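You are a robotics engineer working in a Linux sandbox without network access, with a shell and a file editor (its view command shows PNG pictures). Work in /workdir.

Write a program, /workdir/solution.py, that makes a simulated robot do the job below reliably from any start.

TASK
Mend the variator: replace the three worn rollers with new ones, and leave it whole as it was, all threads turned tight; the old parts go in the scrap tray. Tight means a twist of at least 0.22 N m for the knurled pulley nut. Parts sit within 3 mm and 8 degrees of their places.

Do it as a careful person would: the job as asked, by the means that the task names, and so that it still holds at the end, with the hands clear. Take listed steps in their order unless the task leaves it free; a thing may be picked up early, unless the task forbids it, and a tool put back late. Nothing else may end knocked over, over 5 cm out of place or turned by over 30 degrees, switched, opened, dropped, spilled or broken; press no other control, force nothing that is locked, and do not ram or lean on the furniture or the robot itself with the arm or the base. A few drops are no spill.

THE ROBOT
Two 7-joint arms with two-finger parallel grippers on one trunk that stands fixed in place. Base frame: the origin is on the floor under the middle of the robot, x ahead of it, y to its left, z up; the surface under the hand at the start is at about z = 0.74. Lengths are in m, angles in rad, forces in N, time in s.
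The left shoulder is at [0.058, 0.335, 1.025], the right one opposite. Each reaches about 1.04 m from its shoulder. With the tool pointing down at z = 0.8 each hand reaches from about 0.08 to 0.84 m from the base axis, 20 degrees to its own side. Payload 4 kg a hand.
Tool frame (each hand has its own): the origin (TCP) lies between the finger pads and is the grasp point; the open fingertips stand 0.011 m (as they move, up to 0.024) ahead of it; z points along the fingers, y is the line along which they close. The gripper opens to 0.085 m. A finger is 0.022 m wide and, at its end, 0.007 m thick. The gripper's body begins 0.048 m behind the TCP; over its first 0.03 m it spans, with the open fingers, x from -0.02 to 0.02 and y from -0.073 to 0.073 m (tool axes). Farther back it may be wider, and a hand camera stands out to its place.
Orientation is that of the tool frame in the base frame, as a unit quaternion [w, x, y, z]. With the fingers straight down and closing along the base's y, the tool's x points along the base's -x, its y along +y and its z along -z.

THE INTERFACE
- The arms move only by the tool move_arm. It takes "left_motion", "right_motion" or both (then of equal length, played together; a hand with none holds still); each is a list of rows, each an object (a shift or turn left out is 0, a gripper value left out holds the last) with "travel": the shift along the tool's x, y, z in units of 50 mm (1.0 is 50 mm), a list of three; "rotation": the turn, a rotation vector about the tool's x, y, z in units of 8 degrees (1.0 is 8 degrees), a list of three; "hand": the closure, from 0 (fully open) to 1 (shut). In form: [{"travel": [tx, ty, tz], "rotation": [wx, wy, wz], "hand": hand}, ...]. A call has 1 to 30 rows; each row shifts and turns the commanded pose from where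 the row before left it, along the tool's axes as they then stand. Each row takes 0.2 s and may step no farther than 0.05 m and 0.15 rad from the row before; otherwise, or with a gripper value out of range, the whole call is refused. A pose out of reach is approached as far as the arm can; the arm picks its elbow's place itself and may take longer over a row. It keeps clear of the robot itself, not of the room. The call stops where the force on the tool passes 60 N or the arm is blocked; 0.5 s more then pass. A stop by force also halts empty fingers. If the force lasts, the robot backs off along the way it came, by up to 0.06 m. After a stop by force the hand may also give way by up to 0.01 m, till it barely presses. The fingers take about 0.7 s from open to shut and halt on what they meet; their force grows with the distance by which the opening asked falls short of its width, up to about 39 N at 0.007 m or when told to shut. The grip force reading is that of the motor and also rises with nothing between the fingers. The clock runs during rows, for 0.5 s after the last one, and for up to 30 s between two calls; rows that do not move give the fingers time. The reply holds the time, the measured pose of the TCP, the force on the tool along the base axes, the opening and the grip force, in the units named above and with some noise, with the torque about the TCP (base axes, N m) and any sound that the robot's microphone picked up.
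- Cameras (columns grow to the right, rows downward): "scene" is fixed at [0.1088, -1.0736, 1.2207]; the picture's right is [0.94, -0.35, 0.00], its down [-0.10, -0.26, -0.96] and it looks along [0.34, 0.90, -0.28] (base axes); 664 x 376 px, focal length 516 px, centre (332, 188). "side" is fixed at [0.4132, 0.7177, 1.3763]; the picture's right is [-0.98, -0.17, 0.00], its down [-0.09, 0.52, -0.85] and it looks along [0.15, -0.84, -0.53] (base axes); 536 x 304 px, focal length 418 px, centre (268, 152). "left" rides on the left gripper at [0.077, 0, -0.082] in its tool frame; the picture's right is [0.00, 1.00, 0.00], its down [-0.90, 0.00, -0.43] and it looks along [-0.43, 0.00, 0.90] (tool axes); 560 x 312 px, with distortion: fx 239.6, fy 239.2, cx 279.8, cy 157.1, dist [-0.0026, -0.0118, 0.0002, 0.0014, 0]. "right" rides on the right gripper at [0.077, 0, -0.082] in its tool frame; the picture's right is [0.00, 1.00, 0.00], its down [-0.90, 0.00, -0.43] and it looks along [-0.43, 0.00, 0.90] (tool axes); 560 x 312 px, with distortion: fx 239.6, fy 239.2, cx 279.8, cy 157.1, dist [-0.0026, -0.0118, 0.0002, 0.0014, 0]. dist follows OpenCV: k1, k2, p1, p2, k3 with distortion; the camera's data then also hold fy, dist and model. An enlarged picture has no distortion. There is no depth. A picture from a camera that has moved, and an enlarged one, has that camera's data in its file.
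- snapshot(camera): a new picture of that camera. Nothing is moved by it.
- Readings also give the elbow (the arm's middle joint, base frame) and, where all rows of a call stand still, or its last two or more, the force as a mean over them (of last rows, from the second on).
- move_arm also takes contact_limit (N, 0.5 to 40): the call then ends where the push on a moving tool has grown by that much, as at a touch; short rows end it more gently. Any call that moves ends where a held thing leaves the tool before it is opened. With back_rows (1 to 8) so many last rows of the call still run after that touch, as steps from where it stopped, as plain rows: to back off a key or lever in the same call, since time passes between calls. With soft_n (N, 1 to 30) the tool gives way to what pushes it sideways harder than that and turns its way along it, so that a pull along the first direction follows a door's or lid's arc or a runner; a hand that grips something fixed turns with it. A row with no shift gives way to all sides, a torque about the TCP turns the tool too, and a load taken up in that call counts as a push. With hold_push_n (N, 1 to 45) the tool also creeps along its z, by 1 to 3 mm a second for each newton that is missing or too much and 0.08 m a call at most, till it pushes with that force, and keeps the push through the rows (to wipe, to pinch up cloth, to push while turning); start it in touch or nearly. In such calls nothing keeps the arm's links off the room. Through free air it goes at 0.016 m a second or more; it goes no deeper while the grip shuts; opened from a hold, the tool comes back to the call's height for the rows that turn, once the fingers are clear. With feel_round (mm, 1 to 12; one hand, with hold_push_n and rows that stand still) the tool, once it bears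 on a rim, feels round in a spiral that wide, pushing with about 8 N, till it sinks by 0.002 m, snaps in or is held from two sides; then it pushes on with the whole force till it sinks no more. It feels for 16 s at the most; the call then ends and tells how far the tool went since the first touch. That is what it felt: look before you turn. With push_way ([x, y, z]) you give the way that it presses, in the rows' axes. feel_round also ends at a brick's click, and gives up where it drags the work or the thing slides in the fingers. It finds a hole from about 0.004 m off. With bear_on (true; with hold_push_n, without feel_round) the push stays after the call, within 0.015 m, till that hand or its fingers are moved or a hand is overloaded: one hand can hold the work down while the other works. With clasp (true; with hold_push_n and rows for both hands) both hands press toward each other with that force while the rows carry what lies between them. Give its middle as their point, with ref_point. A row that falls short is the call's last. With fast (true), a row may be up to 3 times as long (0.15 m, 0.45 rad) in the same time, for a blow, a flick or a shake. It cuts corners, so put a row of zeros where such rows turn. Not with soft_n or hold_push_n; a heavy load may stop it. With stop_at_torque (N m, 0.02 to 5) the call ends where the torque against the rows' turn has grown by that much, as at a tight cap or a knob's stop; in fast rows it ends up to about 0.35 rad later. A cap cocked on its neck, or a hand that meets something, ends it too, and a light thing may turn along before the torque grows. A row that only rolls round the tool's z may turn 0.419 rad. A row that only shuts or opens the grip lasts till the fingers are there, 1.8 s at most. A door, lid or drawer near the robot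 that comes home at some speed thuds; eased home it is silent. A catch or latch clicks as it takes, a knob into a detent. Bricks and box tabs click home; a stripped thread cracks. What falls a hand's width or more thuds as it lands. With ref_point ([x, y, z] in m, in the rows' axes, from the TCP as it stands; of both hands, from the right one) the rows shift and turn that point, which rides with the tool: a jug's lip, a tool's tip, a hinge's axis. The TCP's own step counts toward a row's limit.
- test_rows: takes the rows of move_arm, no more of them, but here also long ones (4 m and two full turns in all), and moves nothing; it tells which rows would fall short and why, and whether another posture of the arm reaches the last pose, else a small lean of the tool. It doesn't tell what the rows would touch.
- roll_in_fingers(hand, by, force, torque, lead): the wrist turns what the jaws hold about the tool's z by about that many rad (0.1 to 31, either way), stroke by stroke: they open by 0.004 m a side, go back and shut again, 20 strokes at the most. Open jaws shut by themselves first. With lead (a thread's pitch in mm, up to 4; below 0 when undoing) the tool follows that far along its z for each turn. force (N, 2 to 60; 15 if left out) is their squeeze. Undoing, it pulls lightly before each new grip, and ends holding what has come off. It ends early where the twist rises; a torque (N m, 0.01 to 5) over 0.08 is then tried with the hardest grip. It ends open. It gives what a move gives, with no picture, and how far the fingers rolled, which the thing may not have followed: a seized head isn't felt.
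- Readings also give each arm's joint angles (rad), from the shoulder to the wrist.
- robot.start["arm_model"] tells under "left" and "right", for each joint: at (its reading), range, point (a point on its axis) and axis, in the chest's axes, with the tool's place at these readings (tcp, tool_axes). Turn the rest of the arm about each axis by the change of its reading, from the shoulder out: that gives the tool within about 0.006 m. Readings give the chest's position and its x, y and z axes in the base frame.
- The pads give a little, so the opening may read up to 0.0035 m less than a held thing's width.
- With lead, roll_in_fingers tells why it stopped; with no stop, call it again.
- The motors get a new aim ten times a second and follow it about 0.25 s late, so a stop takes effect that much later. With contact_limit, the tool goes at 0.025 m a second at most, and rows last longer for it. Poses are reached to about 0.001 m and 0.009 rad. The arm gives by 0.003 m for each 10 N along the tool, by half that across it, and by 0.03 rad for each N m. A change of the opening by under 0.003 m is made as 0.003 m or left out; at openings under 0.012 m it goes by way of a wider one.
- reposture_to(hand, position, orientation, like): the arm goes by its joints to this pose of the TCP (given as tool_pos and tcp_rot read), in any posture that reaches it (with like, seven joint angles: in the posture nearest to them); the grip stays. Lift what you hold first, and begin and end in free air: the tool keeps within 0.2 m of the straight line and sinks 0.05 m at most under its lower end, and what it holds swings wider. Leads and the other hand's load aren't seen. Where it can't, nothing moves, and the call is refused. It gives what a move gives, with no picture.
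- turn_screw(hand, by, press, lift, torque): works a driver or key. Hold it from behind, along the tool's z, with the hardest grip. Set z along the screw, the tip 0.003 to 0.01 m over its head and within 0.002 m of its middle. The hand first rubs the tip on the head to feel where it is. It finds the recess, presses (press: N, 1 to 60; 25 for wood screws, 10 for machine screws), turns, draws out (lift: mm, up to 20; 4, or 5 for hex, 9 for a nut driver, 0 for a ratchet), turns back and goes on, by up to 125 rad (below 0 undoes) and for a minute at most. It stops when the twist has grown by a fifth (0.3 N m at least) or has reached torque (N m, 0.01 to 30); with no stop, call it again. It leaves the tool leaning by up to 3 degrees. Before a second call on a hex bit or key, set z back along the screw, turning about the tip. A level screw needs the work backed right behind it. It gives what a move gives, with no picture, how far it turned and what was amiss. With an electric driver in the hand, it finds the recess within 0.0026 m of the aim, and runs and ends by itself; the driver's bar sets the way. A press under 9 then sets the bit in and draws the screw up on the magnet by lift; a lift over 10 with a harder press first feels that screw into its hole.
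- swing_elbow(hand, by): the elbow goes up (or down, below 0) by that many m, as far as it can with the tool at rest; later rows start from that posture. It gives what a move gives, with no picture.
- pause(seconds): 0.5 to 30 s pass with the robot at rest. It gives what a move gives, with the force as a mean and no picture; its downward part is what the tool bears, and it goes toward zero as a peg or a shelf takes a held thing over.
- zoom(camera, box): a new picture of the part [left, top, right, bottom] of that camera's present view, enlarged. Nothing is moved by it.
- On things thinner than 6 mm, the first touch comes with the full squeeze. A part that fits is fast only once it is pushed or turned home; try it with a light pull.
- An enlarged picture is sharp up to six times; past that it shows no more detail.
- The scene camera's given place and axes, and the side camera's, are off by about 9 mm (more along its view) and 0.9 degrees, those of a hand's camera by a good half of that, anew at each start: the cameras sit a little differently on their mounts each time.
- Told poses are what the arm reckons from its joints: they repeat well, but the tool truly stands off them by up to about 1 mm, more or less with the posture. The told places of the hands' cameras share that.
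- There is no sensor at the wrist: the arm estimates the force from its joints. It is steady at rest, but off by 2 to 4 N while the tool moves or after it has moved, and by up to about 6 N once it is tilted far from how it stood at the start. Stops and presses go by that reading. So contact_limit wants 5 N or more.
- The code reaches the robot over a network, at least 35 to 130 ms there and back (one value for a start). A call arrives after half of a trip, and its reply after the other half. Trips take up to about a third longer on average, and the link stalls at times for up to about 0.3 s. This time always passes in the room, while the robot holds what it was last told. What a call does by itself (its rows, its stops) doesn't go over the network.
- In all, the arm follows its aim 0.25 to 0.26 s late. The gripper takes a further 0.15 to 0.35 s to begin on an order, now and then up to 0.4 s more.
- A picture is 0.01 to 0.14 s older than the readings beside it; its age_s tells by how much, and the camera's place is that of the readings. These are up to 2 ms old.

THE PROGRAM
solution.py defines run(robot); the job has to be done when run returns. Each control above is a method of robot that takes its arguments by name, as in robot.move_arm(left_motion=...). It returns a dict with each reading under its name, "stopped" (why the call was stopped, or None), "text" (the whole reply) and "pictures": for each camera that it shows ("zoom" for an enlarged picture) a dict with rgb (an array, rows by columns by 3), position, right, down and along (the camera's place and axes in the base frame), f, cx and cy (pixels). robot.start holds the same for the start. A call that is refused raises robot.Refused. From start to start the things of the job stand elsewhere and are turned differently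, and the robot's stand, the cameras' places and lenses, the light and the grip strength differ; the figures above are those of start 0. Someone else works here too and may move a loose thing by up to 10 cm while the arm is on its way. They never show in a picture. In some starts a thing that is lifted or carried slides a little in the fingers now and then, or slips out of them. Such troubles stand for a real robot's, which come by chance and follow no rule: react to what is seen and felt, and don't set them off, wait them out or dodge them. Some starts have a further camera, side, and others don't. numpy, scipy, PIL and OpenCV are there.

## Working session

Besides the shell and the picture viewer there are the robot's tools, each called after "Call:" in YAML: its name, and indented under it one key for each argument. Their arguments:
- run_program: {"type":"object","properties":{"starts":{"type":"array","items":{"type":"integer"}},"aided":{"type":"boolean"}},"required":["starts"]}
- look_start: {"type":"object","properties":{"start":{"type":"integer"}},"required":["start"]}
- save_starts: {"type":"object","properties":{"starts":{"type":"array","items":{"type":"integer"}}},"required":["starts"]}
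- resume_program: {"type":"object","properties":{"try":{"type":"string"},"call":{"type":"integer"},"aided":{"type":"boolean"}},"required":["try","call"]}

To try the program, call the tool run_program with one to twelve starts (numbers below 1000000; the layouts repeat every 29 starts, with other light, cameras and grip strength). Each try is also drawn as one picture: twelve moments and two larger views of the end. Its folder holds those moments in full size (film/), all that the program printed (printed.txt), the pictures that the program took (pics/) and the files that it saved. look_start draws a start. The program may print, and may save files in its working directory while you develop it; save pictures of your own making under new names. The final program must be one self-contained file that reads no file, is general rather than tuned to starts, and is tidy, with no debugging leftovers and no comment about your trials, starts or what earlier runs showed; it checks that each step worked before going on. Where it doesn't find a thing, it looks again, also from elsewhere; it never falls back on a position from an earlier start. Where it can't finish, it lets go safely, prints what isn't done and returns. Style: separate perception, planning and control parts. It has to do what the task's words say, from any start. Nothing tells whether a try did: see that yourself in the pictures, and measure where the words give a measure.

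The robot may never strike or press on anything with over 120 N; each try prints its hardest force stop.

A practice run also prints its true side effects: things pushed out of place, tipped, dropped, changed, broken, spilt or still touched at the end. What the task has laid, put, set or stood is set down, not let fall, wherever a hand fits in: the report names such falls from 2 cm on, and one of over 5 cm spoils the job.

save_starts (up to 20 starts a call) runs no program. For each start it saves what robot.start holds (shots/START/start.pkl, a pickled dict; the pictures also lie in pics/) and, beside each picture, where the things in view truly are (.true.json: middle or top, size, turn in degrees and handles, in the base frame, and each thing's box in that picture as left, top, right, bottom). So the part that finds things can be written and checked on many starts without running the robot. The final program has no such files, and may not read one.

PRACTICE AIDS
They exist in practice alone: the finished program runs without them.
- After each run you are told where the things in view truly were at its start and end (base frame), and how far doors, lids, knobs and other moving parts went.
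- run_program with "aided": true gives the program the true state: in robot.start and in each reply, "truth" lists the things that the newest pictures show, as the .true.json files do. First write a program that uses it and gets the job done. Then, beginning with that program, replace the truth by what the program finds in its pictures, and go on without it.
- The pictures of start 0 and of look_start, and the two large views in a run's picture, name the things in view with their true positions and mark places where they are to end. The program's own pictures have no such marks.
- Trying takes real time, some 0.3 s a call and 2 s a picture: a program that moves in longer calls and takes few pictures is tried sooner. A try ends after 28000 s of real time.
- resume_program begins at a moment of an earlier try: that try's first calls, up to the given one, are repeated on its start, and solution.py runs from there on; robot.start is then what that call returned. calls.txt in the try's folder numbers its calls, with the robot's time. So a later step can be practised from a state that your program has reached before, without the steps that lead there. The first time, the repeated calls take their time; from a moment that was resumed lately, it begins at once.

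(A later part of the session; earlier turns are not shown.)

View /workdir/m.png

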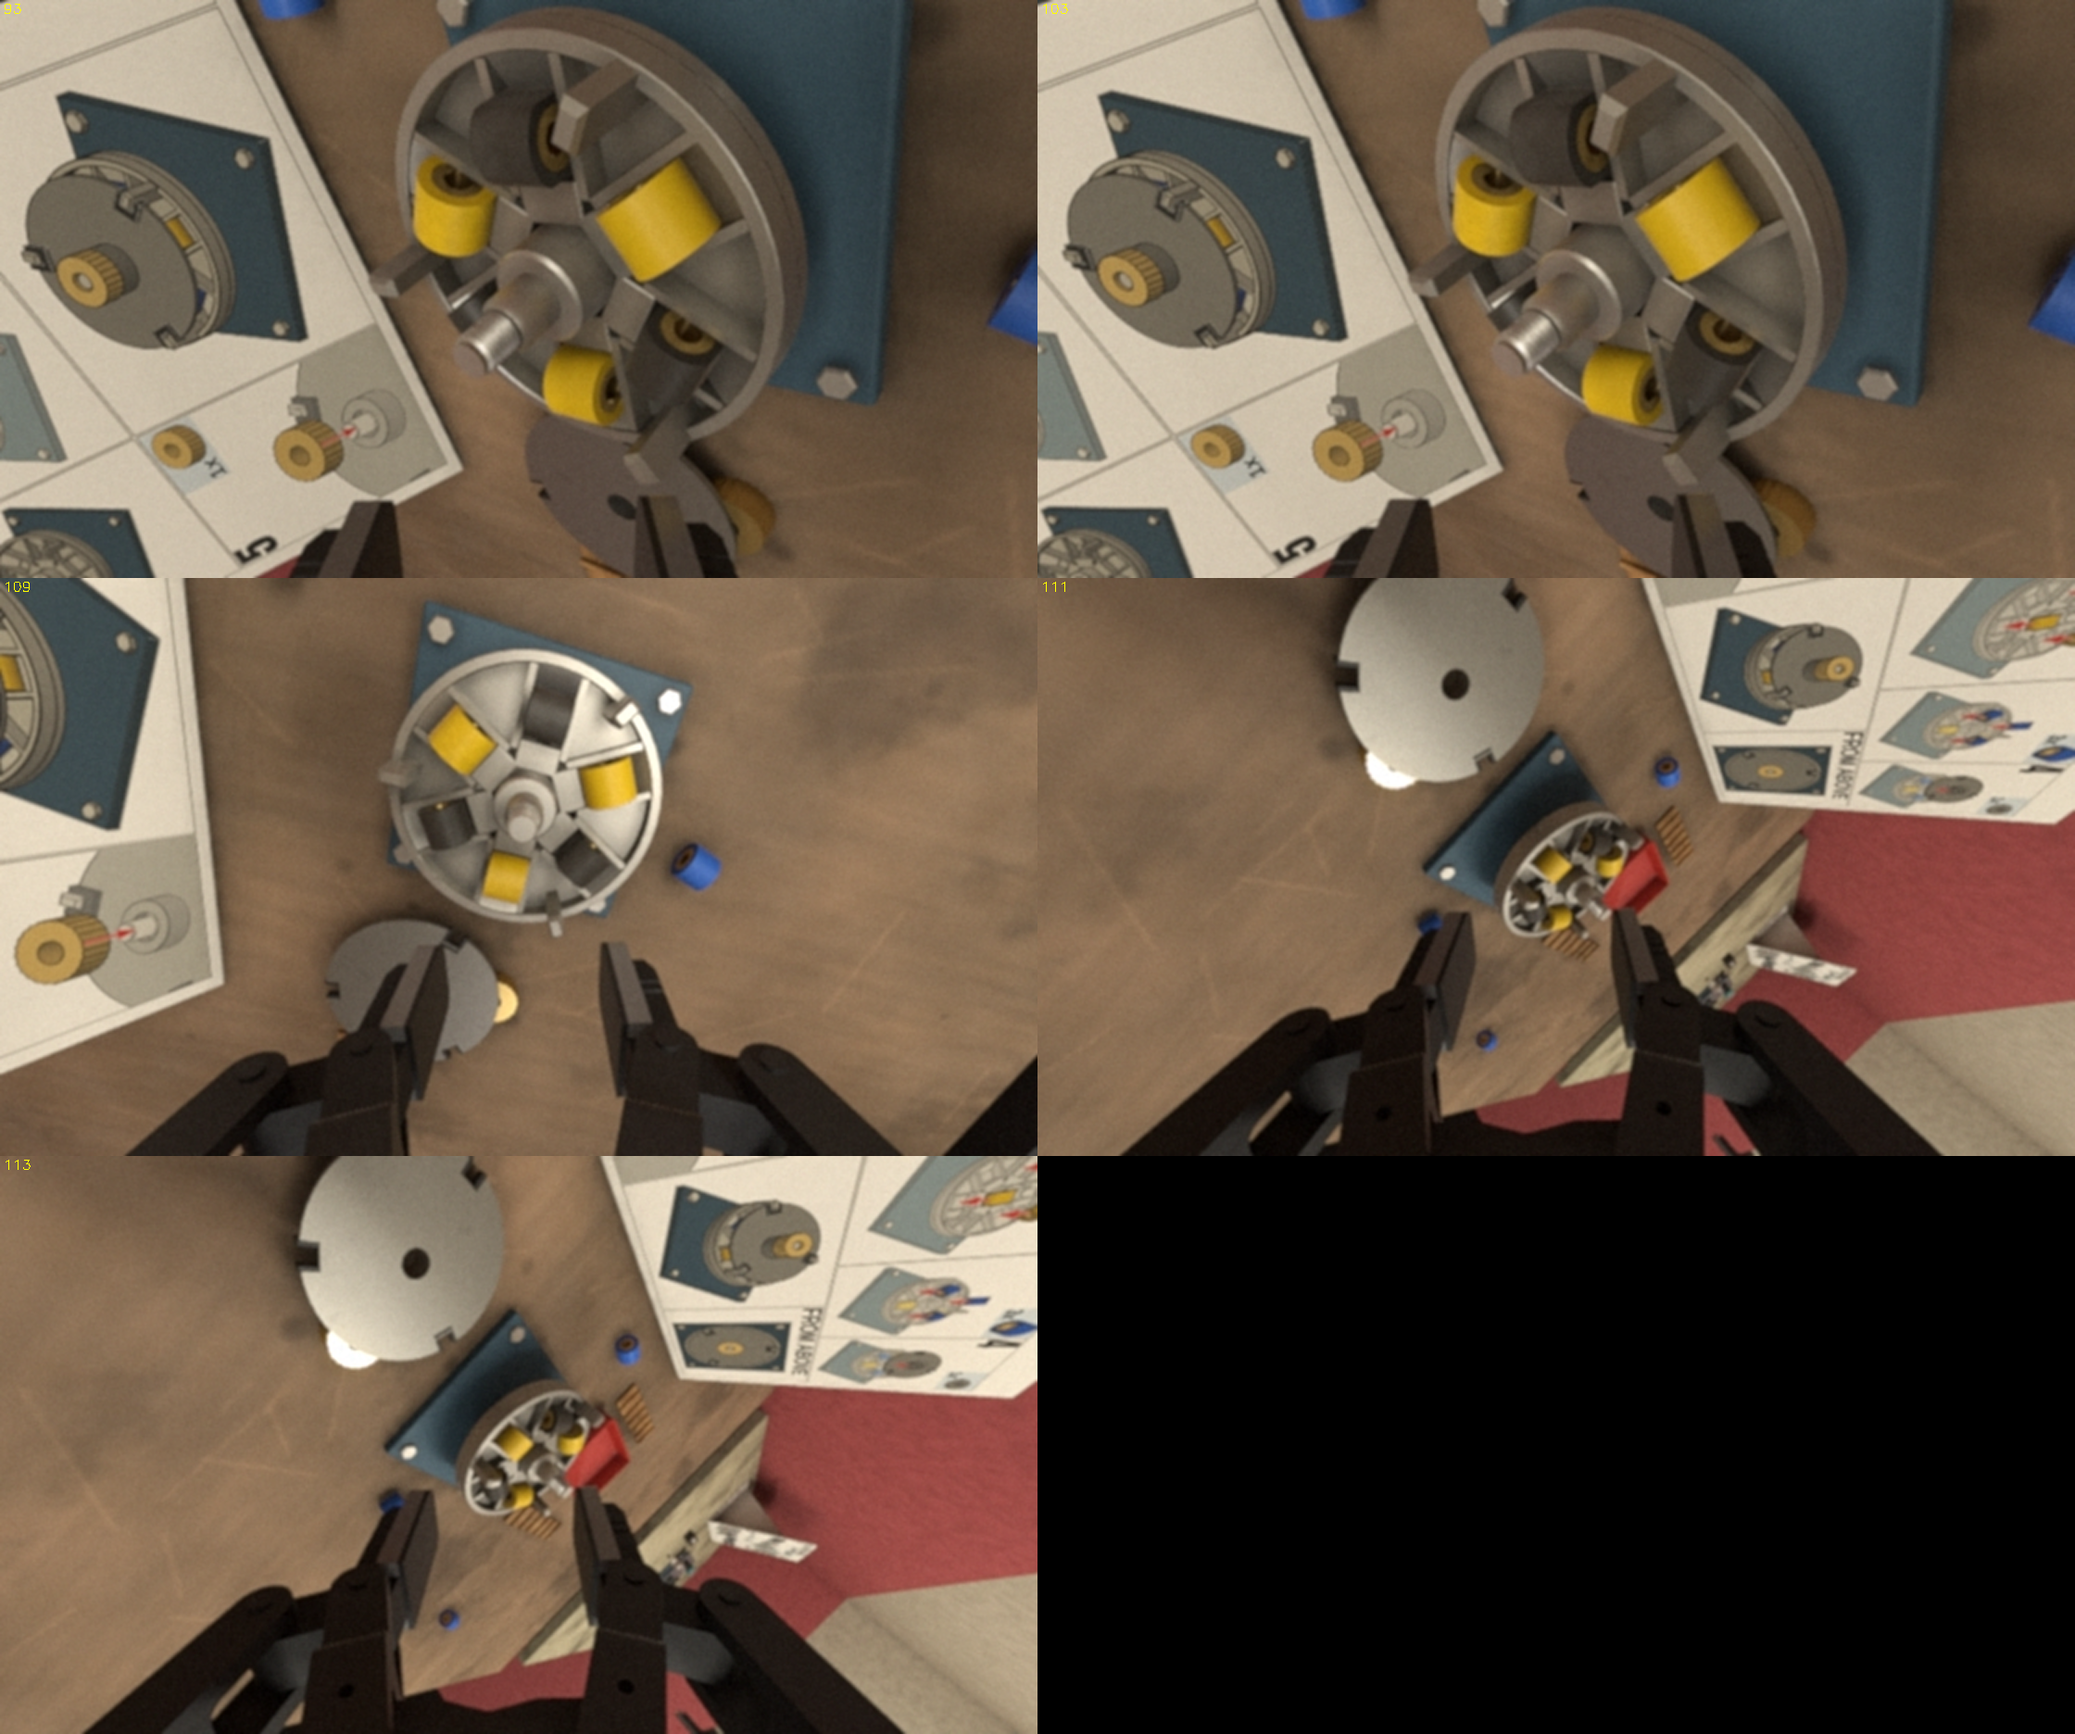

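```bash
cd /workdir; ls; wc -l src/*.py; cat build.sh; cat x5.py; cat src/a_geom.py
```

```text
__pycache__
ba.py
ba2.py
ba3.py
build.sh
c1.py
cases.py
dv.py
e1.py
e_.py
ed.py
g1.py
g2.py
g3.py
geo.py
he0.npy
lg.sh
lib.py
m.png
m1.png
mont.py
p1.py
pics
runs
shots
solution.py
src
src_bak_022
src_bak_023
start0
summ.py
t1.py
t2.py
t3.py
t4.py
t5.py
t6.py
t7.py
tp.py
v_.py
w_.py
x1.py
x2.py
x3.py
x4.py
x5.py
   266 src/a_geom.py
   830 src/b_percep.py
   317 src/c_plan.py
   174 src/d_control.py
   560 src/e_job.py
   229 src/z_dev.py
  2376 total
#!/bin/bash
cd /workdir
out=${2:-solution.py}
{ cat src/a_geom.py; echo; cat src/b_percep.py; echo; cat src/c_plan.py; echo; echo; cat src/d_control.py; echo; cat src/e_job.py; if [ "$1" = dev ]; then echo; echo; cat src/z_dev.py; fi; } > $out
python3 -m py_compile $out
INJECT.update({"seed": 2, "most": 4, "near": 0.05, "share": 1, "nut": 0, "plate": 0, "new roller": 0.6, "worn roller": 0.25})
HELPER = True
"""Mend the variator: take off nut and ramp plate, swap the worn rollers for new ones, close it up tight.

The file has five parts: geometry, perception, planning, control and the job itself.
Lengths are in metres, angles in radians, forces in newtons.
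"""
from collections import Counter
from contextlib import suppress
from dataclasses import dataclass, replace
from functools import lru_cache
from itertools import product

import cv2
import numpy as np
from scipy import ndimage
from scipy.spatial.transform import Rotation

# ======================================================================================
# Geometry: the shapes of the parts and of the hand
# ======================================================================================

BENCH_Z = 0.74

# The variator. Its frame lies in the middle of its foot, with x toward a guide post.
FOOT_HALF, FOOT_TOP = 0.070, 0.009
BOLT_AT, BOLT_R, BOLT_TOP = 0.0596, 0.0051, 0.014
RIM_R, RIM_INNER_R, RIM_BOTTOM, RIM_TOP = 0.0623, 0.0583, 0.044, 0.0597
WALL_INNER, WALL_OUTER, WALL_TOP = 0.0097, 0.0127, 0.059
BOSS_R, BOSS_TOP = 0.013, 0.074
SHAFT_R, STUD_R, STUD_TOP = 0.008, 0.005, 0.1035
POST_AT, POST_TOP = 0.055, 0.083
POST_ANGLES = np.radians([0, 120, 240])
SLOT_ANGLES = np.radians([30, 90, 150, 210, 270, 330])
SLOT_AT, SLOT_Z = 0.038, 0.0614

# The ramp plate and the nut. Their frames lie in the middle of their undersides.
PLATE_R, PLATE_TOP = 0.0575, 0.003
SLIDE_FROM, SLIDE_TO, SLIDE_HALF, SLIDE_TOP = 0.0444, 0.058, 0.0076, 0.0053
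HUB_R, BORE_R, HUB_TOP = 0.0157, 0.0085, 0.017
NUT_R, NUT_HOLE_R, NUT_TOP = 0.0168, 0.00635, 0.014
NUT_SEAT = BOSS_TOP + HUB_TOP
THREAD_PITCH, THREAD_LENGTH = 0.00125, 0.008

# A roller's frame lies in its middle, with z along its axis.
ROLLER_R, ROLLER_HALF, CORE_R = 0.0115, 0.009, 0.0073
TRAY_HALF, TRAY_TOP, TRAY_FLOOR = np.array([0.065, 0.045]), 0.028, 0.004
CRADLE_TOP = 0.010
LEAFLET_SLOPE = np.radians(57)

FULL_OPENING = 0.085
UP = np.array([0.0, 0.0, 1.0])
FINGERS_DOWN = np.diag([-1.0, 1.0, -1.0])


class Trouble(Exception):
    """A step did not work."""


def rotation(vector):
    return cv2.Rodrigues(np.array(vector, float))[0]


def rotation_vector(matrix):
    return Rotation.from_matrix(matrix).as_rotvec()


def unit(vector):
    return vector / np.linalg.norm(vector, axis=-1, keepdims=True)


def heading(angle):
    return np.array([np.cos(angle), np.sin(angle), 0.0])


def bearing(vector):
    return np.arctan2(vector[1], vector[0])


def wrapped(angle, period=2 * np.pi):
    return (angle + period / 2) % period - period / 2


def apart(a, b):
    """Horizontal distance."""
    return np.linalg.norm((np.asarray(a)[..., :2] - np.asarray(b)[..., :2]), axis=-1)


def attitude(yaw):
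    """The tool pointing down, turned by yaw."""
    return rotation(yaw * UP) @ FINGERS_DOWN


def tilt_and_yaw(matrix):
    """Splits a tool attitude into the shortest tilt from straight down and a yaw."""
    axis = np.cross(-UP, matrix[:, 2])
    size = np.linalg.norm(axis)
    tilt = axis * (np.arctan2(size, -matrix[2, 2]) / size) if size > 1e-9 else axis
    return tilt, bearing(-(rotation(-tilt) @ matrix)[:, 0])


class Pose:
    """A place p and an attitude R."""

    def __init__(self, p=(0, 0, 0), R=None):
        self.p = np.array(p, float)
        self.R = np.eye(3) if R is None else R

    @classmethod
    def upright(cls, p, yaw=0.0):
        return cls(p, rotation(yaw * UP))

    @property
    def yaw(self):
        return bearing(self.R[:, 0])

    @property
    def tilt(self):
        """The angle of z from the vertical, either way up."""
        return np.arccos(min(1.0, abs(self.R[2, 2])))

    def __call__(self, points):
        return np.asarray(points, float) @ self.R.T + self.p

    def __matmul__(self, other):
        return Pose(self(other.p), self.R @ other.R)

    def local(self, points):
        return (np.asarray(points, float) - self.p) @ self.R

    def inverse(self):
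        return Pose(-self.p @ self.R, self.R.T)

    def shifted(self, shift):
        return Pose(self.p + shift, self.R)

    def nudged(self, step, axes=np.eye(3)):
        """Shifted by step[:3] and turned by step[3:], both taken along the given axes."""
        return Pose(self.p + axes @ step[:3], rotation(axes @ step[3:]) @ self.R)


@dataclass
class Solid:
    """A box, or with is_round a cylinder about its z."""
    pose: Pose
    half: np.ndarray
    is_round: bool = False

    @classmethod
    def box(cls, low, high):
        low, high = np.array(low, float), np.array(high, float)
        return cls(Pose((low + high) / 2), abs(high - low) / 2)

    @classmethod
    def drum(cls, radius, bottom, top):
        return cls(Pose((bottom + top) / 2 * UP), np.array([radius, radius, (top - bottom) / 2]), True)

    def at(self, frame):
        return Solid(frame @ self.pose, self.half, self.is_round)

    def gap(self, points):
        """Distance from the surface, below zero inside."""
        q = abs(self.pose.local(points))
        if self.is_round:
            q = np.stack([np.hypot(q[:, 0], q[:, 1]), q[:, 2]], 1) - self.half[1:]
        else:
            q = q - self.half

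    def corners(self, margin=0.0):
        if self.is_round:
            shape = [heading(a) + z * UP for z in (-1, 1) for a in np.arange(32) * np.pi / 16]
        else:
            shape = list(product((-1, 1), repeat=3))
        return self.pose(np.array(shape) * (self.half + margin))

    def skin(self, spacing):
        """Points spread over the surface."""
        if self.is_round:
            return self.corners()
        sides = [np.linspace(-1, 1, int(2 * h / spacing) + 2) for h in self.half]
        grid = np.array(list(product(*sides)))
        return self.pose(grid[abs(grid).max(1) > 0.999] * self.half)


def placed(solids, frame):
    return [solid.at(frame) for solid in solids]


ROLLER_SOLID = Solid.drum(ROLLER_R, -ROLLER_HALF, ROLLER_HALF)
TRAY_SOLID = Solid.box([*-TRAY_HALF, 0], [*TRAY_HALF, TRAY_TOP])
TRAY_WALLS = [Solid.box([*(s * (TRAY_HALF - 0.004) * w - TRAY_HALF * (1 - w)), 0],
                        [*(s * TRAY_HALF * w + TRAY_HALF * (1 - w)), TRAY_TOP])
              for s in (-1, 1) for w in np.eye(2)]
PART_SOLIDS = {
    "new roller": [ROLLER_SOLID],
    "worn roller": [ROLLER_SOLID],
    "nut": [Solid.drum(NUT_R, 0, NUT_TOP)],
    "plate": [Solid.drum(PLATE_R + 0.001, 0, SLIDE_TOP), Solid.drum(HUB_R, 0, HUB_TOP)],
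}
FLAT_KINDS = ("plate", "nut")
WIDTH = {"new roller": 2 * ROLLER_HALF, "worn roller": 2 * ROLLER_HALF, "nut": 2 * NUT_R, "plate": 2 * HUB_R}
SIZE = {"new roller": 0.015, "worn roller": 0.015, "nut": NUT_R, "plate": PLATE_R}
VARIATOR_SOLIDS = [
    Solid.box([-FOOT_HALF, -FOOT_HALF, 0], [FOOT_HALF, FOOT_HALF, FOOT_TOP]),
    Solid.drum(0.02, 0, RIM_BOTTOM),
    Solid.drum(RIM_R, RIM_BOTTOM, RIM_TOP),
    Solid.drum(BOSS_R, RIM_TOP, BOSS_TOP),
    Solid.drum(SHAFT_R, BOSS_TOP, STUD_TOP),
    *[Solid.drum(0.006, 0, BOLT_TOP).at(Pose([x * BOLT_AT, y * BOLT_AT, 0])) for x, y in product((-1, 1), repeat=2)],
    *[Solid.box([POST_AT - 0.005, -0.0035, RIM_TOP], [POST_AT + 0.006, 0.0035, POST_TOP]).at(Pose.upright([0, 0, 0], a))
      for a in POST_ANGLES],
]
ROBOT_SOLIDS = [
    Solid.drum(0.045, BENCH_Z, 1.6).at(Pose([-0.06, 0, 0])),
    *[solid.at(Pose([0.06, y, 0])) for y in (-0.335, 0.335)
      for solid in (Solid.drum(0.06, BENCH_Z, 0.9), Solid.drum(0.075, 0.9, 1.15))],
]


def fingertip(opening):
    """How far the fingertips stand ahead of the TCP: the fingers swing on links."""
    return np.sqrt(0.057 ** 2 - (opening / 2 - 0.0055) ** 2) - 0.0326


def finger_solids(opening):
    """Pads, their backs, knuckles, links and palm, in the tool frame."""
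    tip, y = fingertip(opening), opening / 2
    solids = [Solid.box([-0.02, -0.043, -0.08], [0.02, 0.043, -0.048])]
    for s in (-1, 1):
        solids += [Solid.box([-0.011, s * y, tip - 0.038], [0.011, s * (y + 0.0075), tip]),
                   Solid.box([-0.0075, s * (y + 0.0075), tip - 0.04], [0.0075, s * (y + 0.0135), tip - 0.005]),
                   Solid.box([-0.015, s * y, tip - 0.058], [0.015, s * (y + 0.031), tip - 0.038]),
                   Solid.box([-0.02, s * min(y, 0.02), -0.056], [0.02, s * (y + 0.018), tip - 0.058]),
                   Solid.box([-0.014, s * 0.02, -0.056], [0.014, s * min(y + 0.041, 0.075), tip - 0.058]),
                   Solid.box([-0.014, s * 0.02, -0.098], [0.014, s * max(0.068, y + 0.031), -0.056])]
    return solids


@lru_cache(maxsize=None)
def hand_points(opening):
    """Points on the whole hand, with its camera and wrist, in the tool frame."""
    rest = [Solid.box([-0.06, -0.018, -0.127], [-0.037, 0.018, -0.087]),
            Solid.box([0.069, -0.014, -0.124], [0.104, 0.014, -0.089]),
            Solid.box([0.04, -0.045, -0.175], [0.078, 0.045, -0.145]),
            Solid.drum(0.038, -0.11, -0.08), Solid.drum(0.046, -0.2, -0.145)]
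    return np.vstack([s.skin(0.007 if s.pose.p[2] > -0.03 else 0.012) for s in finger_solids(opening) + rest])


@dataclass(eq=False)
class Part:
    """A loose part: a key of PART_SOLIDS and where it is."""
    kind: str
    pose: Pose

    @property
    def solids(self):
        return placed(PART_SOLIDS[self.kind], self.pose)

    @property
    def middle(self):
        return self.solids[0].pose.p

    @property
    def points(self):
        return np.vstack([solid.corners() for solid in self.solids])
```

```bash
cd /workdir; sed -n 1,420p src/b_percep.py
```

```text
# ======================================================================================
# Perception: pictures, colours, and fits of the known shapes to them
# ======================================================================================

class Eye:
    """A hand camera: its told mount, the error of that mount, and the bench's colour in it.

    fingers is where the camera shows the real tool, from the told one.
    """

    def __init__(self, picture, tool):
        self.told_mount = tool.inverse() @ camera_pose(picture)
        self.error, self.fingers = Pose(), Pose()
        self.calibrated = False
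        self.size = np.array(picture["rgb"].shape[1::-1], float)
        self.f, self.centre = picture["f"], np.array([picture["cx"], picture["cy"]])
        self.bench_colour = commonest_colour(picture["rgb"])

    @property
    def mount(self):
        return self.fingers.inverse() @ self.told_mount

    def box_round(self, tool, point, radius):
        """The part of the present view that shows a ball round the point."""
        q = (tool @ self.mount @ self.error).local(point)
        slant = np.linalg.norm(q) / q[2]
        half = self.size / 2 * np.clip(2 * self.f * radius * slant / q[2] / self.size[1], 0.2, 1)
        middle = np.clip(self.centre + self.f * q[:2] / q[2], half, self.size - half)
        return [float(v) for v in (*(middle - half), *(middle + half))]


def camera_pose(picture):
    u, _, vt = np.linalg.svd(np.stack([picture["right"], picture["down"], picture["along"]], 1))
    return Pose(picture["position"], u @ vt)


def commonest_colour(rgb):
    """The colour of the bench, which fills most of a hand camera's picture."""
    pixels = cv2.blur(rgb.astype(np.float32), (5, 5))[::4, ::4].reshape(-1, 3) + 4
    pixels = pixels[pixels[:, 1] > 45]
    hue = np.log(pixels[:, ::2] / pixels[:, 1:2])
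    counts, u, v = np.histogram2d(*hue.T, bins=np.arange(-1, 1, 0.02))
    i, j = np.unravel_index(np.argmax(ndimage.gaussian_filter(counts, 1)), counts.shape)
    return np.median(pixels[np.linalg.norm(hue - [u[i] + 0.01, v[j] + 0.01], axis=1) < 0.05], 0)


class View:
    """One undistorted picture of a hand camera. Colours are taken relative to the bench's."""

    def __init__(self, picture, eye, tcp, opening):
        """The camera's place is reckoned from the told TCP, which is what the arm is steered by."""
        told_tool = Pose(tcp, camera_pose(picture).R @ eye.told_mount.R.T)
        self.eye, self.opening = eye, opening
        self.told, self.tool = told_tool @ eye.told_mount, told_tool @ eye.fingers
        self.f, self.centre = picture["f"], np.array([picture["cx"], picture["cy"]]) - 0.5
        self.image = (cv2.GaussianBlur(picture["rgb"].astype(np.float32), (0, 0), 0.9) + 4) / eye.bench_colour
        self.shape, self.glare = self.image.shape[:2], picture["rgb"][..., 1] > 225
        log = np.log(self.image)
        self.red, self.blue, self.light = log[..., 0] - log[..., 1], log[..., 2] - log[..., 1], log[..., 1]
        self.hidden = self.cover(placed(finger_solids(opening), self.tool), 0.001 if eye.calibrated else 0.007)

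    @property
    def camera(self):
        return self.told @ self.eye.error

    def project(self, points, camera=None):
        q = (camera or self.camera).local(points)
        return q[..., :2] / np.maximum(q[..., 2:], 0.005) * self.f + self.centre

    def on_level(self, pixel, z):
        """Where the ray through a pixel meets the level z, or None if it does not go down."""
        camera = self.camera
        ray = camera.R @ [*((pixel - self.centre) / self.f), 1]
        return camera.p + ray * (z - camera.p[2]) / ray[2] if ray[2] < -0.1 else None

    def pixel_size(self, point):
        return self.camera.local(point)[2] / self.f

    def cover(self, solids, margin=0.0):
        """The pixels that the solids take up."""
        mask = np.zeros(self.shape, np.uint8)
        for solid in solids:
            pixels = np.clip(self.project(solid.corners(margin)), -9999, 9999)
            cv2.fillConvexPoly(mask, cv2.convexHull(pixels.round().astype(np.int32)), 1)
        return mask > 0

    def hide(self, solids, margin=0.001):
        self.hidden |= self.cover(solids, margin)

    def read(self, image, points):
        """The image's values at the points; zero outside the picture."""
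        x, y = np.moveaxis(self.project(points).round().astype(int), -1, 0)
        inside = (x >= 0) & (x < self.shape[1]) & (y >= 0) & (y < self.shape[0])
        return image[y * inside, x * inside] * inside

    def with_glare(self, mask):
        """The mask together with the glare that borders on it or cuts through it."""
        mask = ndimage.binary_closing(ndimage.binary_opening(mask), iterations=round(self.f / 120))
        return ndimage.binary_propagation(mask, mask=ndimage.binary_dilation(self.glare, iterations=2) | mask)

    def colour(self, name):
        """The pixels that have the colour of the named stuff."""
        red, blue, light = self.red, self.blue, self.light
        grey = (abs(red + 0.12) < 0.13) & (abs(blue - 0.14) < 0.16) & (blue - red > 0.11)
        brassy = blue + 1.5 * red < -0.17
        return ~self.hidden & {
            "bench": lambda: (np.hypot(red, blue) < 0.075) & (light > -0.9),
            "foot": lambda: (abs(red + 0.45) < 0.17) & (abs(blue - 0.35) < 0.15),
            "tray": lambda: (red > 0.45) & (blue < 0.3),
            "cradle": lambda: (abs(red - 0.1) < 0.1) & (abs(blue + 0.24) < 0.13) & ~brassy,
            "paper": lambda: grey & (light > 0.1),
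            "plate": lambda: grey,
            "core": lambda: (blue + 1.5 * red < -0.1) & (blue < 0.05) | self.glare,
            "nut": lambda: self.with_glare(brassy & (abs(red) < 0.25) & (abs(blue + 0.5) < 0.4)),
            "sound roller": lambda: blue < -0.65,
            "new roller": lambda: (blue > 0.5) & (red < -0.25),
            "worn roller": lambda: grey & (light < -0.2),
            "dark": lambda: (np.hypot(red, blue) < 0.25) & (light < -0.65),
            "scrap": lambda: (abs(red) < 0.3) & (abs(blue - 0.13) < 0.25),
        }[name]()

    def stuff(self, kind):
        """The pixels that may show a roller of the kind or the nut, with its core."""
        mask = self.colour(kind) | self.colour("dark") & (kind == "worn roller")
        return ndimage.binary_fill_holes(ndimage.binary_closing(ndimage.binary_opening(mask)))


def blobs(mask, least=6):
    """The connected pieces of a mask, each as an array of pixels (x, y)."""
    labels, _ = ndimage.label(mask, np.ones((3, 3)))
    pieces = []
    for number, (rows, columns) in enumerate(ndimage.find_objects(labels), 1):
        y, x = np.nonzero(labels[rows, columns] == number)
        if len(x) >= least:
            pieces.append(np.stack([x + columns.start, y + rows.start], 1))
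    return pieces


def solve(misfit, spread, softness, rounds=6, start=None):
    """Robust least squares for a small step; spread is each unknown's prior range (0 fixes it)."""
    spread = np.array(spread, float)
    step, free = np.zeros(len(spread)) if start is None else start * (spread > 0), np.flatnonzero(spread)
    for _ in range(rounds):
        errors = misfit(step)
        slopes = np.stack([(misfit(step + 1e-5 * np.eye(len(step))[i]) - errors) / 1e-5 for i in free], 1)
        weighted = slopes.T / (softness ** 2 + errors ** 2)
        prior = spread[free] ** -2.0
        step[free] -= np.linalg.solve(weighted @ slopes + np.diag(prior), weighted @ errors + prior * step[free])
    return step


# ---- Outlines: parts known by their edges ---------------------------------------------

class Outline:
    """Sample points on a part's level edges, and the discs on its axis that can hide them.

    A row of edges holds a point, its outward direction and its side: 1 if it shows only on the side
    away from the camera, -1 only on the near side, 0 on both.
    """

    def __init__(self, edges, discs):
        self.edges, self.discs = np.vstack(edges), np.array(discs, float).reshape(-1, 2)

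    def on(self, other, height):
        """This outline standing on another one at the given height."""
        return Outline([other.edges, self.edges + np.eye(7)[2] * height],
                       np.vstack([other.discs, self.discs + [0, height]]))

    def facing(self, camera):
        """The points that the part itself does not hide from the camera, and the edges' directions there."""
        points, outward, side = self.edges[:, :3], self.edges[:, 3:6], self.edges[:, 6]
        rays = camera - points
        keep = side * (unit(rays) * outward).sum(1) < 0.03
        for radius, z in self.discs:
            crossing = points + rays * ((z - points[:, 2]) / rays[:, 2])[:, None]
            keep &= (points[:, 2] > z - 1e-4) | (np.hypot(crossing[:, 0], crossing[:, 1]) > radius + 0.0008)
        return points[keep], np.cross(UP, outward[keep])

    def seen(self, view, pose):
        """The points in sight, in the part's frame, with their pixels and the edges' normals there."""
        points, along = self.facing(pose.local(view.camera.p))
        keep = view.read(~view.hidden, pose(points))
        points, along = points[keep], along[keep]
        pixels = view.project(pose(points))
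        tangents = unit(view.project(pose(points + 1e-4 * along)) - pixels)
        return points, pixels, tangents[:, ::-1] * [1, -1]


class DrumOutline(Outline):
    """The edges of a roller or the nut, any way up: its silhouette, and the core in the end that shows."""

    def __init__(self, kind, core):
        self.solid, self.core = PART_SOLIDS[kind][0], core

    def facing(self, camera):
        (radius, _, half), camera = self.solid.half, camera - self.solid.pose.p
        end, graze = np.copysign(half, camera[2]), np.arccos(radius / max(radius, np.hypot(*camera[:2])))
        near_rim, far_rim = circle(radius, end, 40), circle(radius, -end, 40)
        flank = near_rim[:, 3:6] @ heading(bearing(camera)) > np.cos(graze)
        rims = np.vstack([near_rim[flank != (abs(camera[2]) > half)], far_rim[flank],
                          circle(self.core, end, 16)[:16 * (abs(unit(camera)[2]) > 0.35)]])
        count = round(9 * np.hypot(*unit(camera)[:2]))
        sides = [radius * heading(bearing(camera) + s * graze) + half * ((2 * i + 1) / count - 1) * UP
                 for s in (-1, 1) for i in range(count)]
        return (np.vstack([rims[:, :3], *sides]) + self.solid.pose.p,
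                np.vstack([np.cross(UP, rims[:, 3:6]), *[UP] * len(sides)]))


def circle(radius, z, count, side=0, centre=(0, 0), start=0.0):
    angles = start + np.arange(count) * 2 * np.pi / count
    return np.array([[*(radius * heading(a) + [*centre, z]), *heading(a), side] for a in angles])


def straight(start, end, z, count, yaw, side=0):
    """An edge from start to end, with the outside on its right, turned by yaw about the axis."""
    frame, start, end = Pose.upright(z * UP, yaw), np.array([*start, 0]), np.array([*end, 0])
    outward = frame.R @ np.cross(unit(end - start), UP)
    return np.array([[*frame(start + (end - start) * (i + 0.5) / count), *outward, side] for i in range(count)])


def plate_outline():
    rim = np.vstack([circle(PLATE_R, PLATE_TOP, 72, 1), circle(PLATE_R, 0, 72, -1)])
    between_slides = abs(wrapped(np.arctan2(rim[:, 1], rim[:, 0]), 2 * np.pi / 3)) > 0.17
    corners = [(SLIDE_TO, SLIDE_HALF), (SLIDE_FROM, SLIDE_HALF), (SLIDE_FROM, -SLIDE_HALF), (SLIDE_TO, -SLIDE_HALF)]
    slides = [straight(a, b, z, 5, yaw, side) for yaw in POST_ANGLES for a, b in zip(corners, corners[1:])
              for z, side in ((SLIDE_TOP, 1), (PLATE_TOP, -1))]
    return Outline([rim[between_slides], circle(HUB_R, HUB_TOP, 24), circle(BORE_R, HUB_TOP, 24), *slides],
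                   [(PLATE_R, 0), (PLATE_R, PLATE_TOP), (HUB_R, HUB_TOP)])


def dish_outline():
    foot = [straight((FOOT_HALF, -0.065), (FOOT_HALF, 0.065), z, 16, k * np.pi / 2, side)
            for k in range(4) for z, side in ((FOOT_TOP, 1), (0, -1))]
    bolts = [circle(BOLT_R, BOLT_TOP, 6, 0, (x * BOLT_AT, y * BOLT_AT), np.pi / 6)
             for x, y in product((-1, 1), repeat=2)]
    return Outline([*foot, *bolts, circle(RIM_R, RIM_TOP, 60)], [(RIM_R, RIM_TOP - 0.002), (RIM_R, RIM_BOTTOM)])


def inside_outline():
    walls = [straight((start, s * y), (0.055, s * y), WALL_TOP, 5, yaw)
             for yaw in SLOT_ANGLES for s in (-1, 1) for start, y in ((0.026, WALL_OUTER), (0.04, WALL_INNER))]
    return Outline([circle(RIM_INNER_R, RIM_TOP, 60), circle(BOSS_R, BOSS_TOP, 20), circle(STUD_R, STUD_TOP, 20),
                    *walls], [(SHAFT_R, NUT_SEAT), (STUD_R, STUD_TOP)])


PLATE_OUTLINE = plate_outline()
PLATE_RINGS = Outline([circle(PLATE_R, PLATE_TOP, 48), circle(HUB_R, HUB_TOP, 16), circle(BORE_R, HUB_TOP, 16)], [])
NUT_OUTLINE = Outline([circle(NUT_R, NUT_TOP, 48), circle(NUT_HOLE_R, NUT_TOP, 32)],
                      [(NUT_R, 0.0005), (NUT_R, NUT_TOP)])
FLAT_OUTLINES = {"nut": NUT_OUTLINE, "plate": PLATE_OUTLINE}
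DRUM_OUTLINES = {kind: DrumOutline(kind, core)
                 for kind, core in (("nut", NUT_HOLE_R), ("new roller", CORE_R), ("worn roller", CORE_R))}
OPEN_OUTLINE = inside_outline().on(dish_outline(), 0)
COVERED_OUTLINE = PLATE_OUTLINE.on(dish_outline(), BOSS_TOP)
WHOLE_OUTLINE = NUT_OUTLINE.on(COVERED_OUTLINE, NUT_SEAT)


@lru_cache(maxsize=4)
def edge_windows(view, coarse, span):
    """For each direction of an edge and each pixel of the coarsened picture: the edges' strength round that pixel."""
    image = cv2.resize(np.sqrt(view.image), None, fx=1 / coarse, fy=1 / coarse, interpolation=cv2.INTER_AREA)
    dx, dy = cv2.Sobel(image, -1, 1, 0) / 8, cv2.Sobel(image, -1, 0, 1) / 8
    across = np.array([np.linalg.norm(dx * np.cos(a) + dy * np.sin(a), axis=2) for a in np.arange(12) * np.pi / 12])
    strength = np.maximum(across - 1.5 * np.roll(across, 6, 0), 0)
    strength = ndimage.gaussian_filter(strength / (strength + 0.03), (0, 0.7, 0.7))
    return np.lib.stride_tricks.sliding_window_view(
        np.pad(strength, ((0, 0), (span, span + 1), (span, span + 1))), (2 * span + 1,) * 2, (1, 2))


def match_outline(view, outline, guess, reach, yaws=(0.0,), depths=(0.0,)):
    """Slides the outline over the picture; gives the pose that lies best on its edges, and a score."""
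    coarse = round(max(1.0, reach / view.pixel_size(guess.p) / 24), 1)
    span = int(np.ceil(reach / view.pixel_size(guess.p) / coarse))
    windows = edge_windows(view, coarse, span)
    camera, best = view.camera, (0.0, guess)
    for yaw, depth in product(yaws, depths):
        pose = Pose(guess.p + depth * unit(guess.p - camera.p), guess.R @ rotation(yaw * UP))
        _, pixels, normals = outline.seen(view, pose)
        if len(pixels) < 20:
            continue
        x, y = ((pixels + 0.5) / coarse).astype(int).T
        kind = np.round(np.arctan2(normals[:, 1], normals[:, 0]) / np.pi * len(windows)).astype(int) % len(windows)
        scores = windows[kind, y, x].mean(0)
        row, column = np.unravel_index(np.argmax(scores), scores.shape)
        if scores[row, column] > best[0]:
            shift = camera.R @ [column - span, row - span, 0] * coarse * view.pixel_size(pose.p)
            best = scores[row, column], pose.shifted(shift)
    return best[1], best[0]


def find_edges(view, outline, pose, span):
    """For the outline's points in sight: the points, the nearest strong edge, its normal, and if there is one."""
    points, pixels, normals = outline.seen(view, pose)
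    steps = np.arange(-span - 0.5, span + 0.6, 0.5)
    lines = pixels[:, None] + normals[:, None] * steps[:, None]
    lines = np.stack([lines + k * normals[:, None, ::-1] * [1, -1] for k in (-1.2, 0, 1.2)])
    profiles = np.stack([ndimage.map_coordinates(view.image[..., c], [lines[..., 1], lines[..., 0]], order=1,
                                                 mode="nearest").mean(0) for c in range(3)], -1)
    slope = np.linalg.norm(profiles[:, 2:] - profiles[:, :-2], axis=-1)
    peaks = (slope[:, 1:-1] >= slope[:, :-2]) & (slope[:, 1:-1] > slope[:, 2:])
    merit = peaks * np.sqrt(slope[:, 1:-1]) * np.exp(-(steps[2:-2] / span) ** 2)
    rows, i = np.arange(len(points)), np.argmax(merit, 1)
    before, top, after = slope[rows, i], slope[rows, i + 1], slope[rows, i + 2]
    offset = steps[i + 2] + 0.25 * np.clip((after - before) / np.maximum(2 * top - before - after, 1e-6), -2, 2)
    return points, pixels + normals * offset[:, None], normals, peaks[rows, i] & (top > 0.025)


def edge_misfit(view, edges, pose, camera=None):
    points, found, normals, good = edges
    return ((view.project(pose(points), camera) - found) * normals).sum(1)[good]


def agreement(views, outline, pose):
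    """The share of the outline's points in sight that lie on an edge."""
    hits = total = 0
    for view in views:
        edges = find_edges(view, outline, pose, 3)
        hits += (abs(edge_misfit(view, edges, pose)) < max(1.0, 0.0004 / view.pixel_size(pose.p))).sum()
        total += len(edges[0])
    return hits / max(total, 30)


def fit_outline(views, outline, guess, spread, start=None, axes=np.eye(3)):
    """Refines a pose on the pictures' edges. spread says how far it may be from the guess."""
    pose = start or guess
    for span in (6, 4, 3, 2.5):
        edges = [find_edges(view, outline, pose, span) for view in views]
        base = np.r_[(pose.p - guess.p) @ axes, rotation_vector(pose.R @ guess.R.T) @ axes]
        step = solve(lambda s: np.concatenate([edge_misfit(v, e, guess.nudged(s, axes)) for v, e in zip(views, edges)]),
                     spread, span / 3, start=base)
        pose = guess.nudged(step, axes)
    return pose


def calibrate(views, outline, sightings):
    """Finds the camera's true mount and the variator's pose from pictures of it from several sides.

    sightings are the variator's poses as each picture alone shows it. Gives the pose and its agreement.
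    """
    eye = views[0].eye
    yaw = max(sightings, key=lambda pose: sum(np.cos(pose.yaw - other.yaw) for other in sightings)).yaw
    sightings = [pose @ Pose(R=rotation(round((yaw - pose.yaw) / np.pi * 2) * np.pi / 2 * UP)) for pose in sightings]
    edges = [find_edges(view, outline, pose, 3) for view, pose in zip(views, sightings)]
    guess = Pose.upright([*np.mean([pose.p[:2] for pose in sightings], 0), BENCH_Z], yaw)
    spread = [0.05, 0.05, 0.0006, 0, 0, 0.1] + [0.008] * 3 + [0.012] * 3

    def misfit(step):
        pose, error = guess.nudged(step[:6]), Pose().nudged(step[6:])
        return np.concatenate([edge_misfit(v, e, pose, v.told @ error) for v, e in zip(views, edges)])

    step = None
    for softness in (20, 4, 2, 1.5, 1.5):
        step = solve(misfit, spread, softness, start=step)
        pose, eye.error = guess.nudged(step[:6]), Pose().nudged(step[6:])
        if softness < 4:
            edges = [find_edges(view, outline, pose, 3) for view in views]
    return pose, min(agreement([view], outline, pose) for view in views)


def spot_variator(view):
    """The likeliest place of the variator in a wide view, and its score. Its foot borders on bench, not on paper."""
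    best, bench, paper = (None, 0.0), view.colour("bench"), view.colour("paper")
    for blob in blobs(ndimage.binary_dilation(view.colour("foot"), iterations=6), 400):
        middle, (x, y) = view.on_level(blob.mean(0), BENCH_Z + FOOT_TOP), blob.T
        if middle is None or not 0.2 < np.hypot(*middle[:2]) < 1.0 or bench[y, x].sum() < 2 * paper[y, x].sum() + 30:
            continue
        guess = Pose([*middle[:2], BENCH_Z])
        pose, score = match_outline(view, WHOLE_OUTLINE, guess, 0.07, np.radians(np.arange(0, 90, 6)), (-0.01, 0.01))
        if score > best[1]:
            best = Pose.upright(view.on_level(view.project(pose.p), BENCH_Z), pose.yaw), score
    return best


def sight_variator(view, outline, guess):
    """The variator's pose as one near picture shows it, even if the camera's mount is off."""
    quarters = np.arange(4) * np.pi / 2
    rough, _ = match_outline(view, outline, guess, 0.045, np.add.outer(quarters, np.linspace(-0.08, 0.08, 5)).flat,
                             np.linspace(-0.024, 0.024, 5))
    poses = []
    for depth in np.linspace(-0.024, 0.024, 7):
        pose, _ = match_outline(view, outline, rough, 0.012, np.add.outer(quarters, (-0.03, 0, 0.03)).flat, [depth])
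        poses.append(fit_outline([view], outline, pose, [0.01, 0.01, 0.01, 0.015, 0.015, 0.03]))
    return max(poses, key=lambda pose: agreement([view], outline, pose))


def sight_fingers(view):
    """Where the real tool stands from the one that the view was taken for; None if its fingertips do not show."""
    inner, tip = view.opening / 2 + 0.0002, Pose((fingertip(view.opening) - 0.0012) * UP)
    outline = Outline([edge for s in (-1, 1) for edge in (
        straight((0.0087, s * (inner + 0.0015)), (0.0087, s * (inner + 0.006)), 0, 6, 0),
        straight((0.0067, s * inner), (-0.009, s * inner), 0, 12, 0))], [])
    view.hidden[:] = False
    guess = view.tool @ tip
    pose, _ = match_outline(view, outline, guess, 0.004, depths=np.linspace(-0.005, 0.005, 11))
    pose = fit_outline([view], outline, guess, [0.002, 0.002, 0.002, 0, 0, 0], pose, view.tool.R)
    return Pose(guess.local(pose.p)) if agreement([view], outline, pose) > 0.75 else None


def on_axis(view, kind, seat):
    """The pose of the nut or the plate on the shaft, where it can only rise and turn; None if it is not there."""
    outline, turn = FLAT_OUTLINES[kind], 0.02 * (kind == "plate")
    poses = [fit_outline([view], outline, seat.shifted(rise * UP), [0.0002, 0.0002, 0.003, 0, 0, turn])
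             for rise in np.arange(0, 0.018, 0.002)]
    pose = max(poses, key=lambda p: agreement([view], outline, p))
    return Pose([*seat.p[:2], pose.p[2]], pose.R) if agreement([view], outline, pose) > 0.45 else None


# ---- Silhouettes: rollers and the tray, known by their colour --------------------------

DIRECTIONS = np.array([heading(a)[:2] for a in np.arange(32) * np.pi / 16])


def silhouette(view, part):
    """The pixels of the part's colour round its place, or None."""
    radius = SIZE[part.kind] / view.pixel_size(part.middle)
    near = [blob for blob in blobs(ndimage.binary_opening(view.colour(part.kind)), 0.07 * radius ** 2)
            if np.linalg.norm(blob - view.project(part.middle), axis=1).min() < 0.8 * radius]
    return max(near, key=len) if near else None
```

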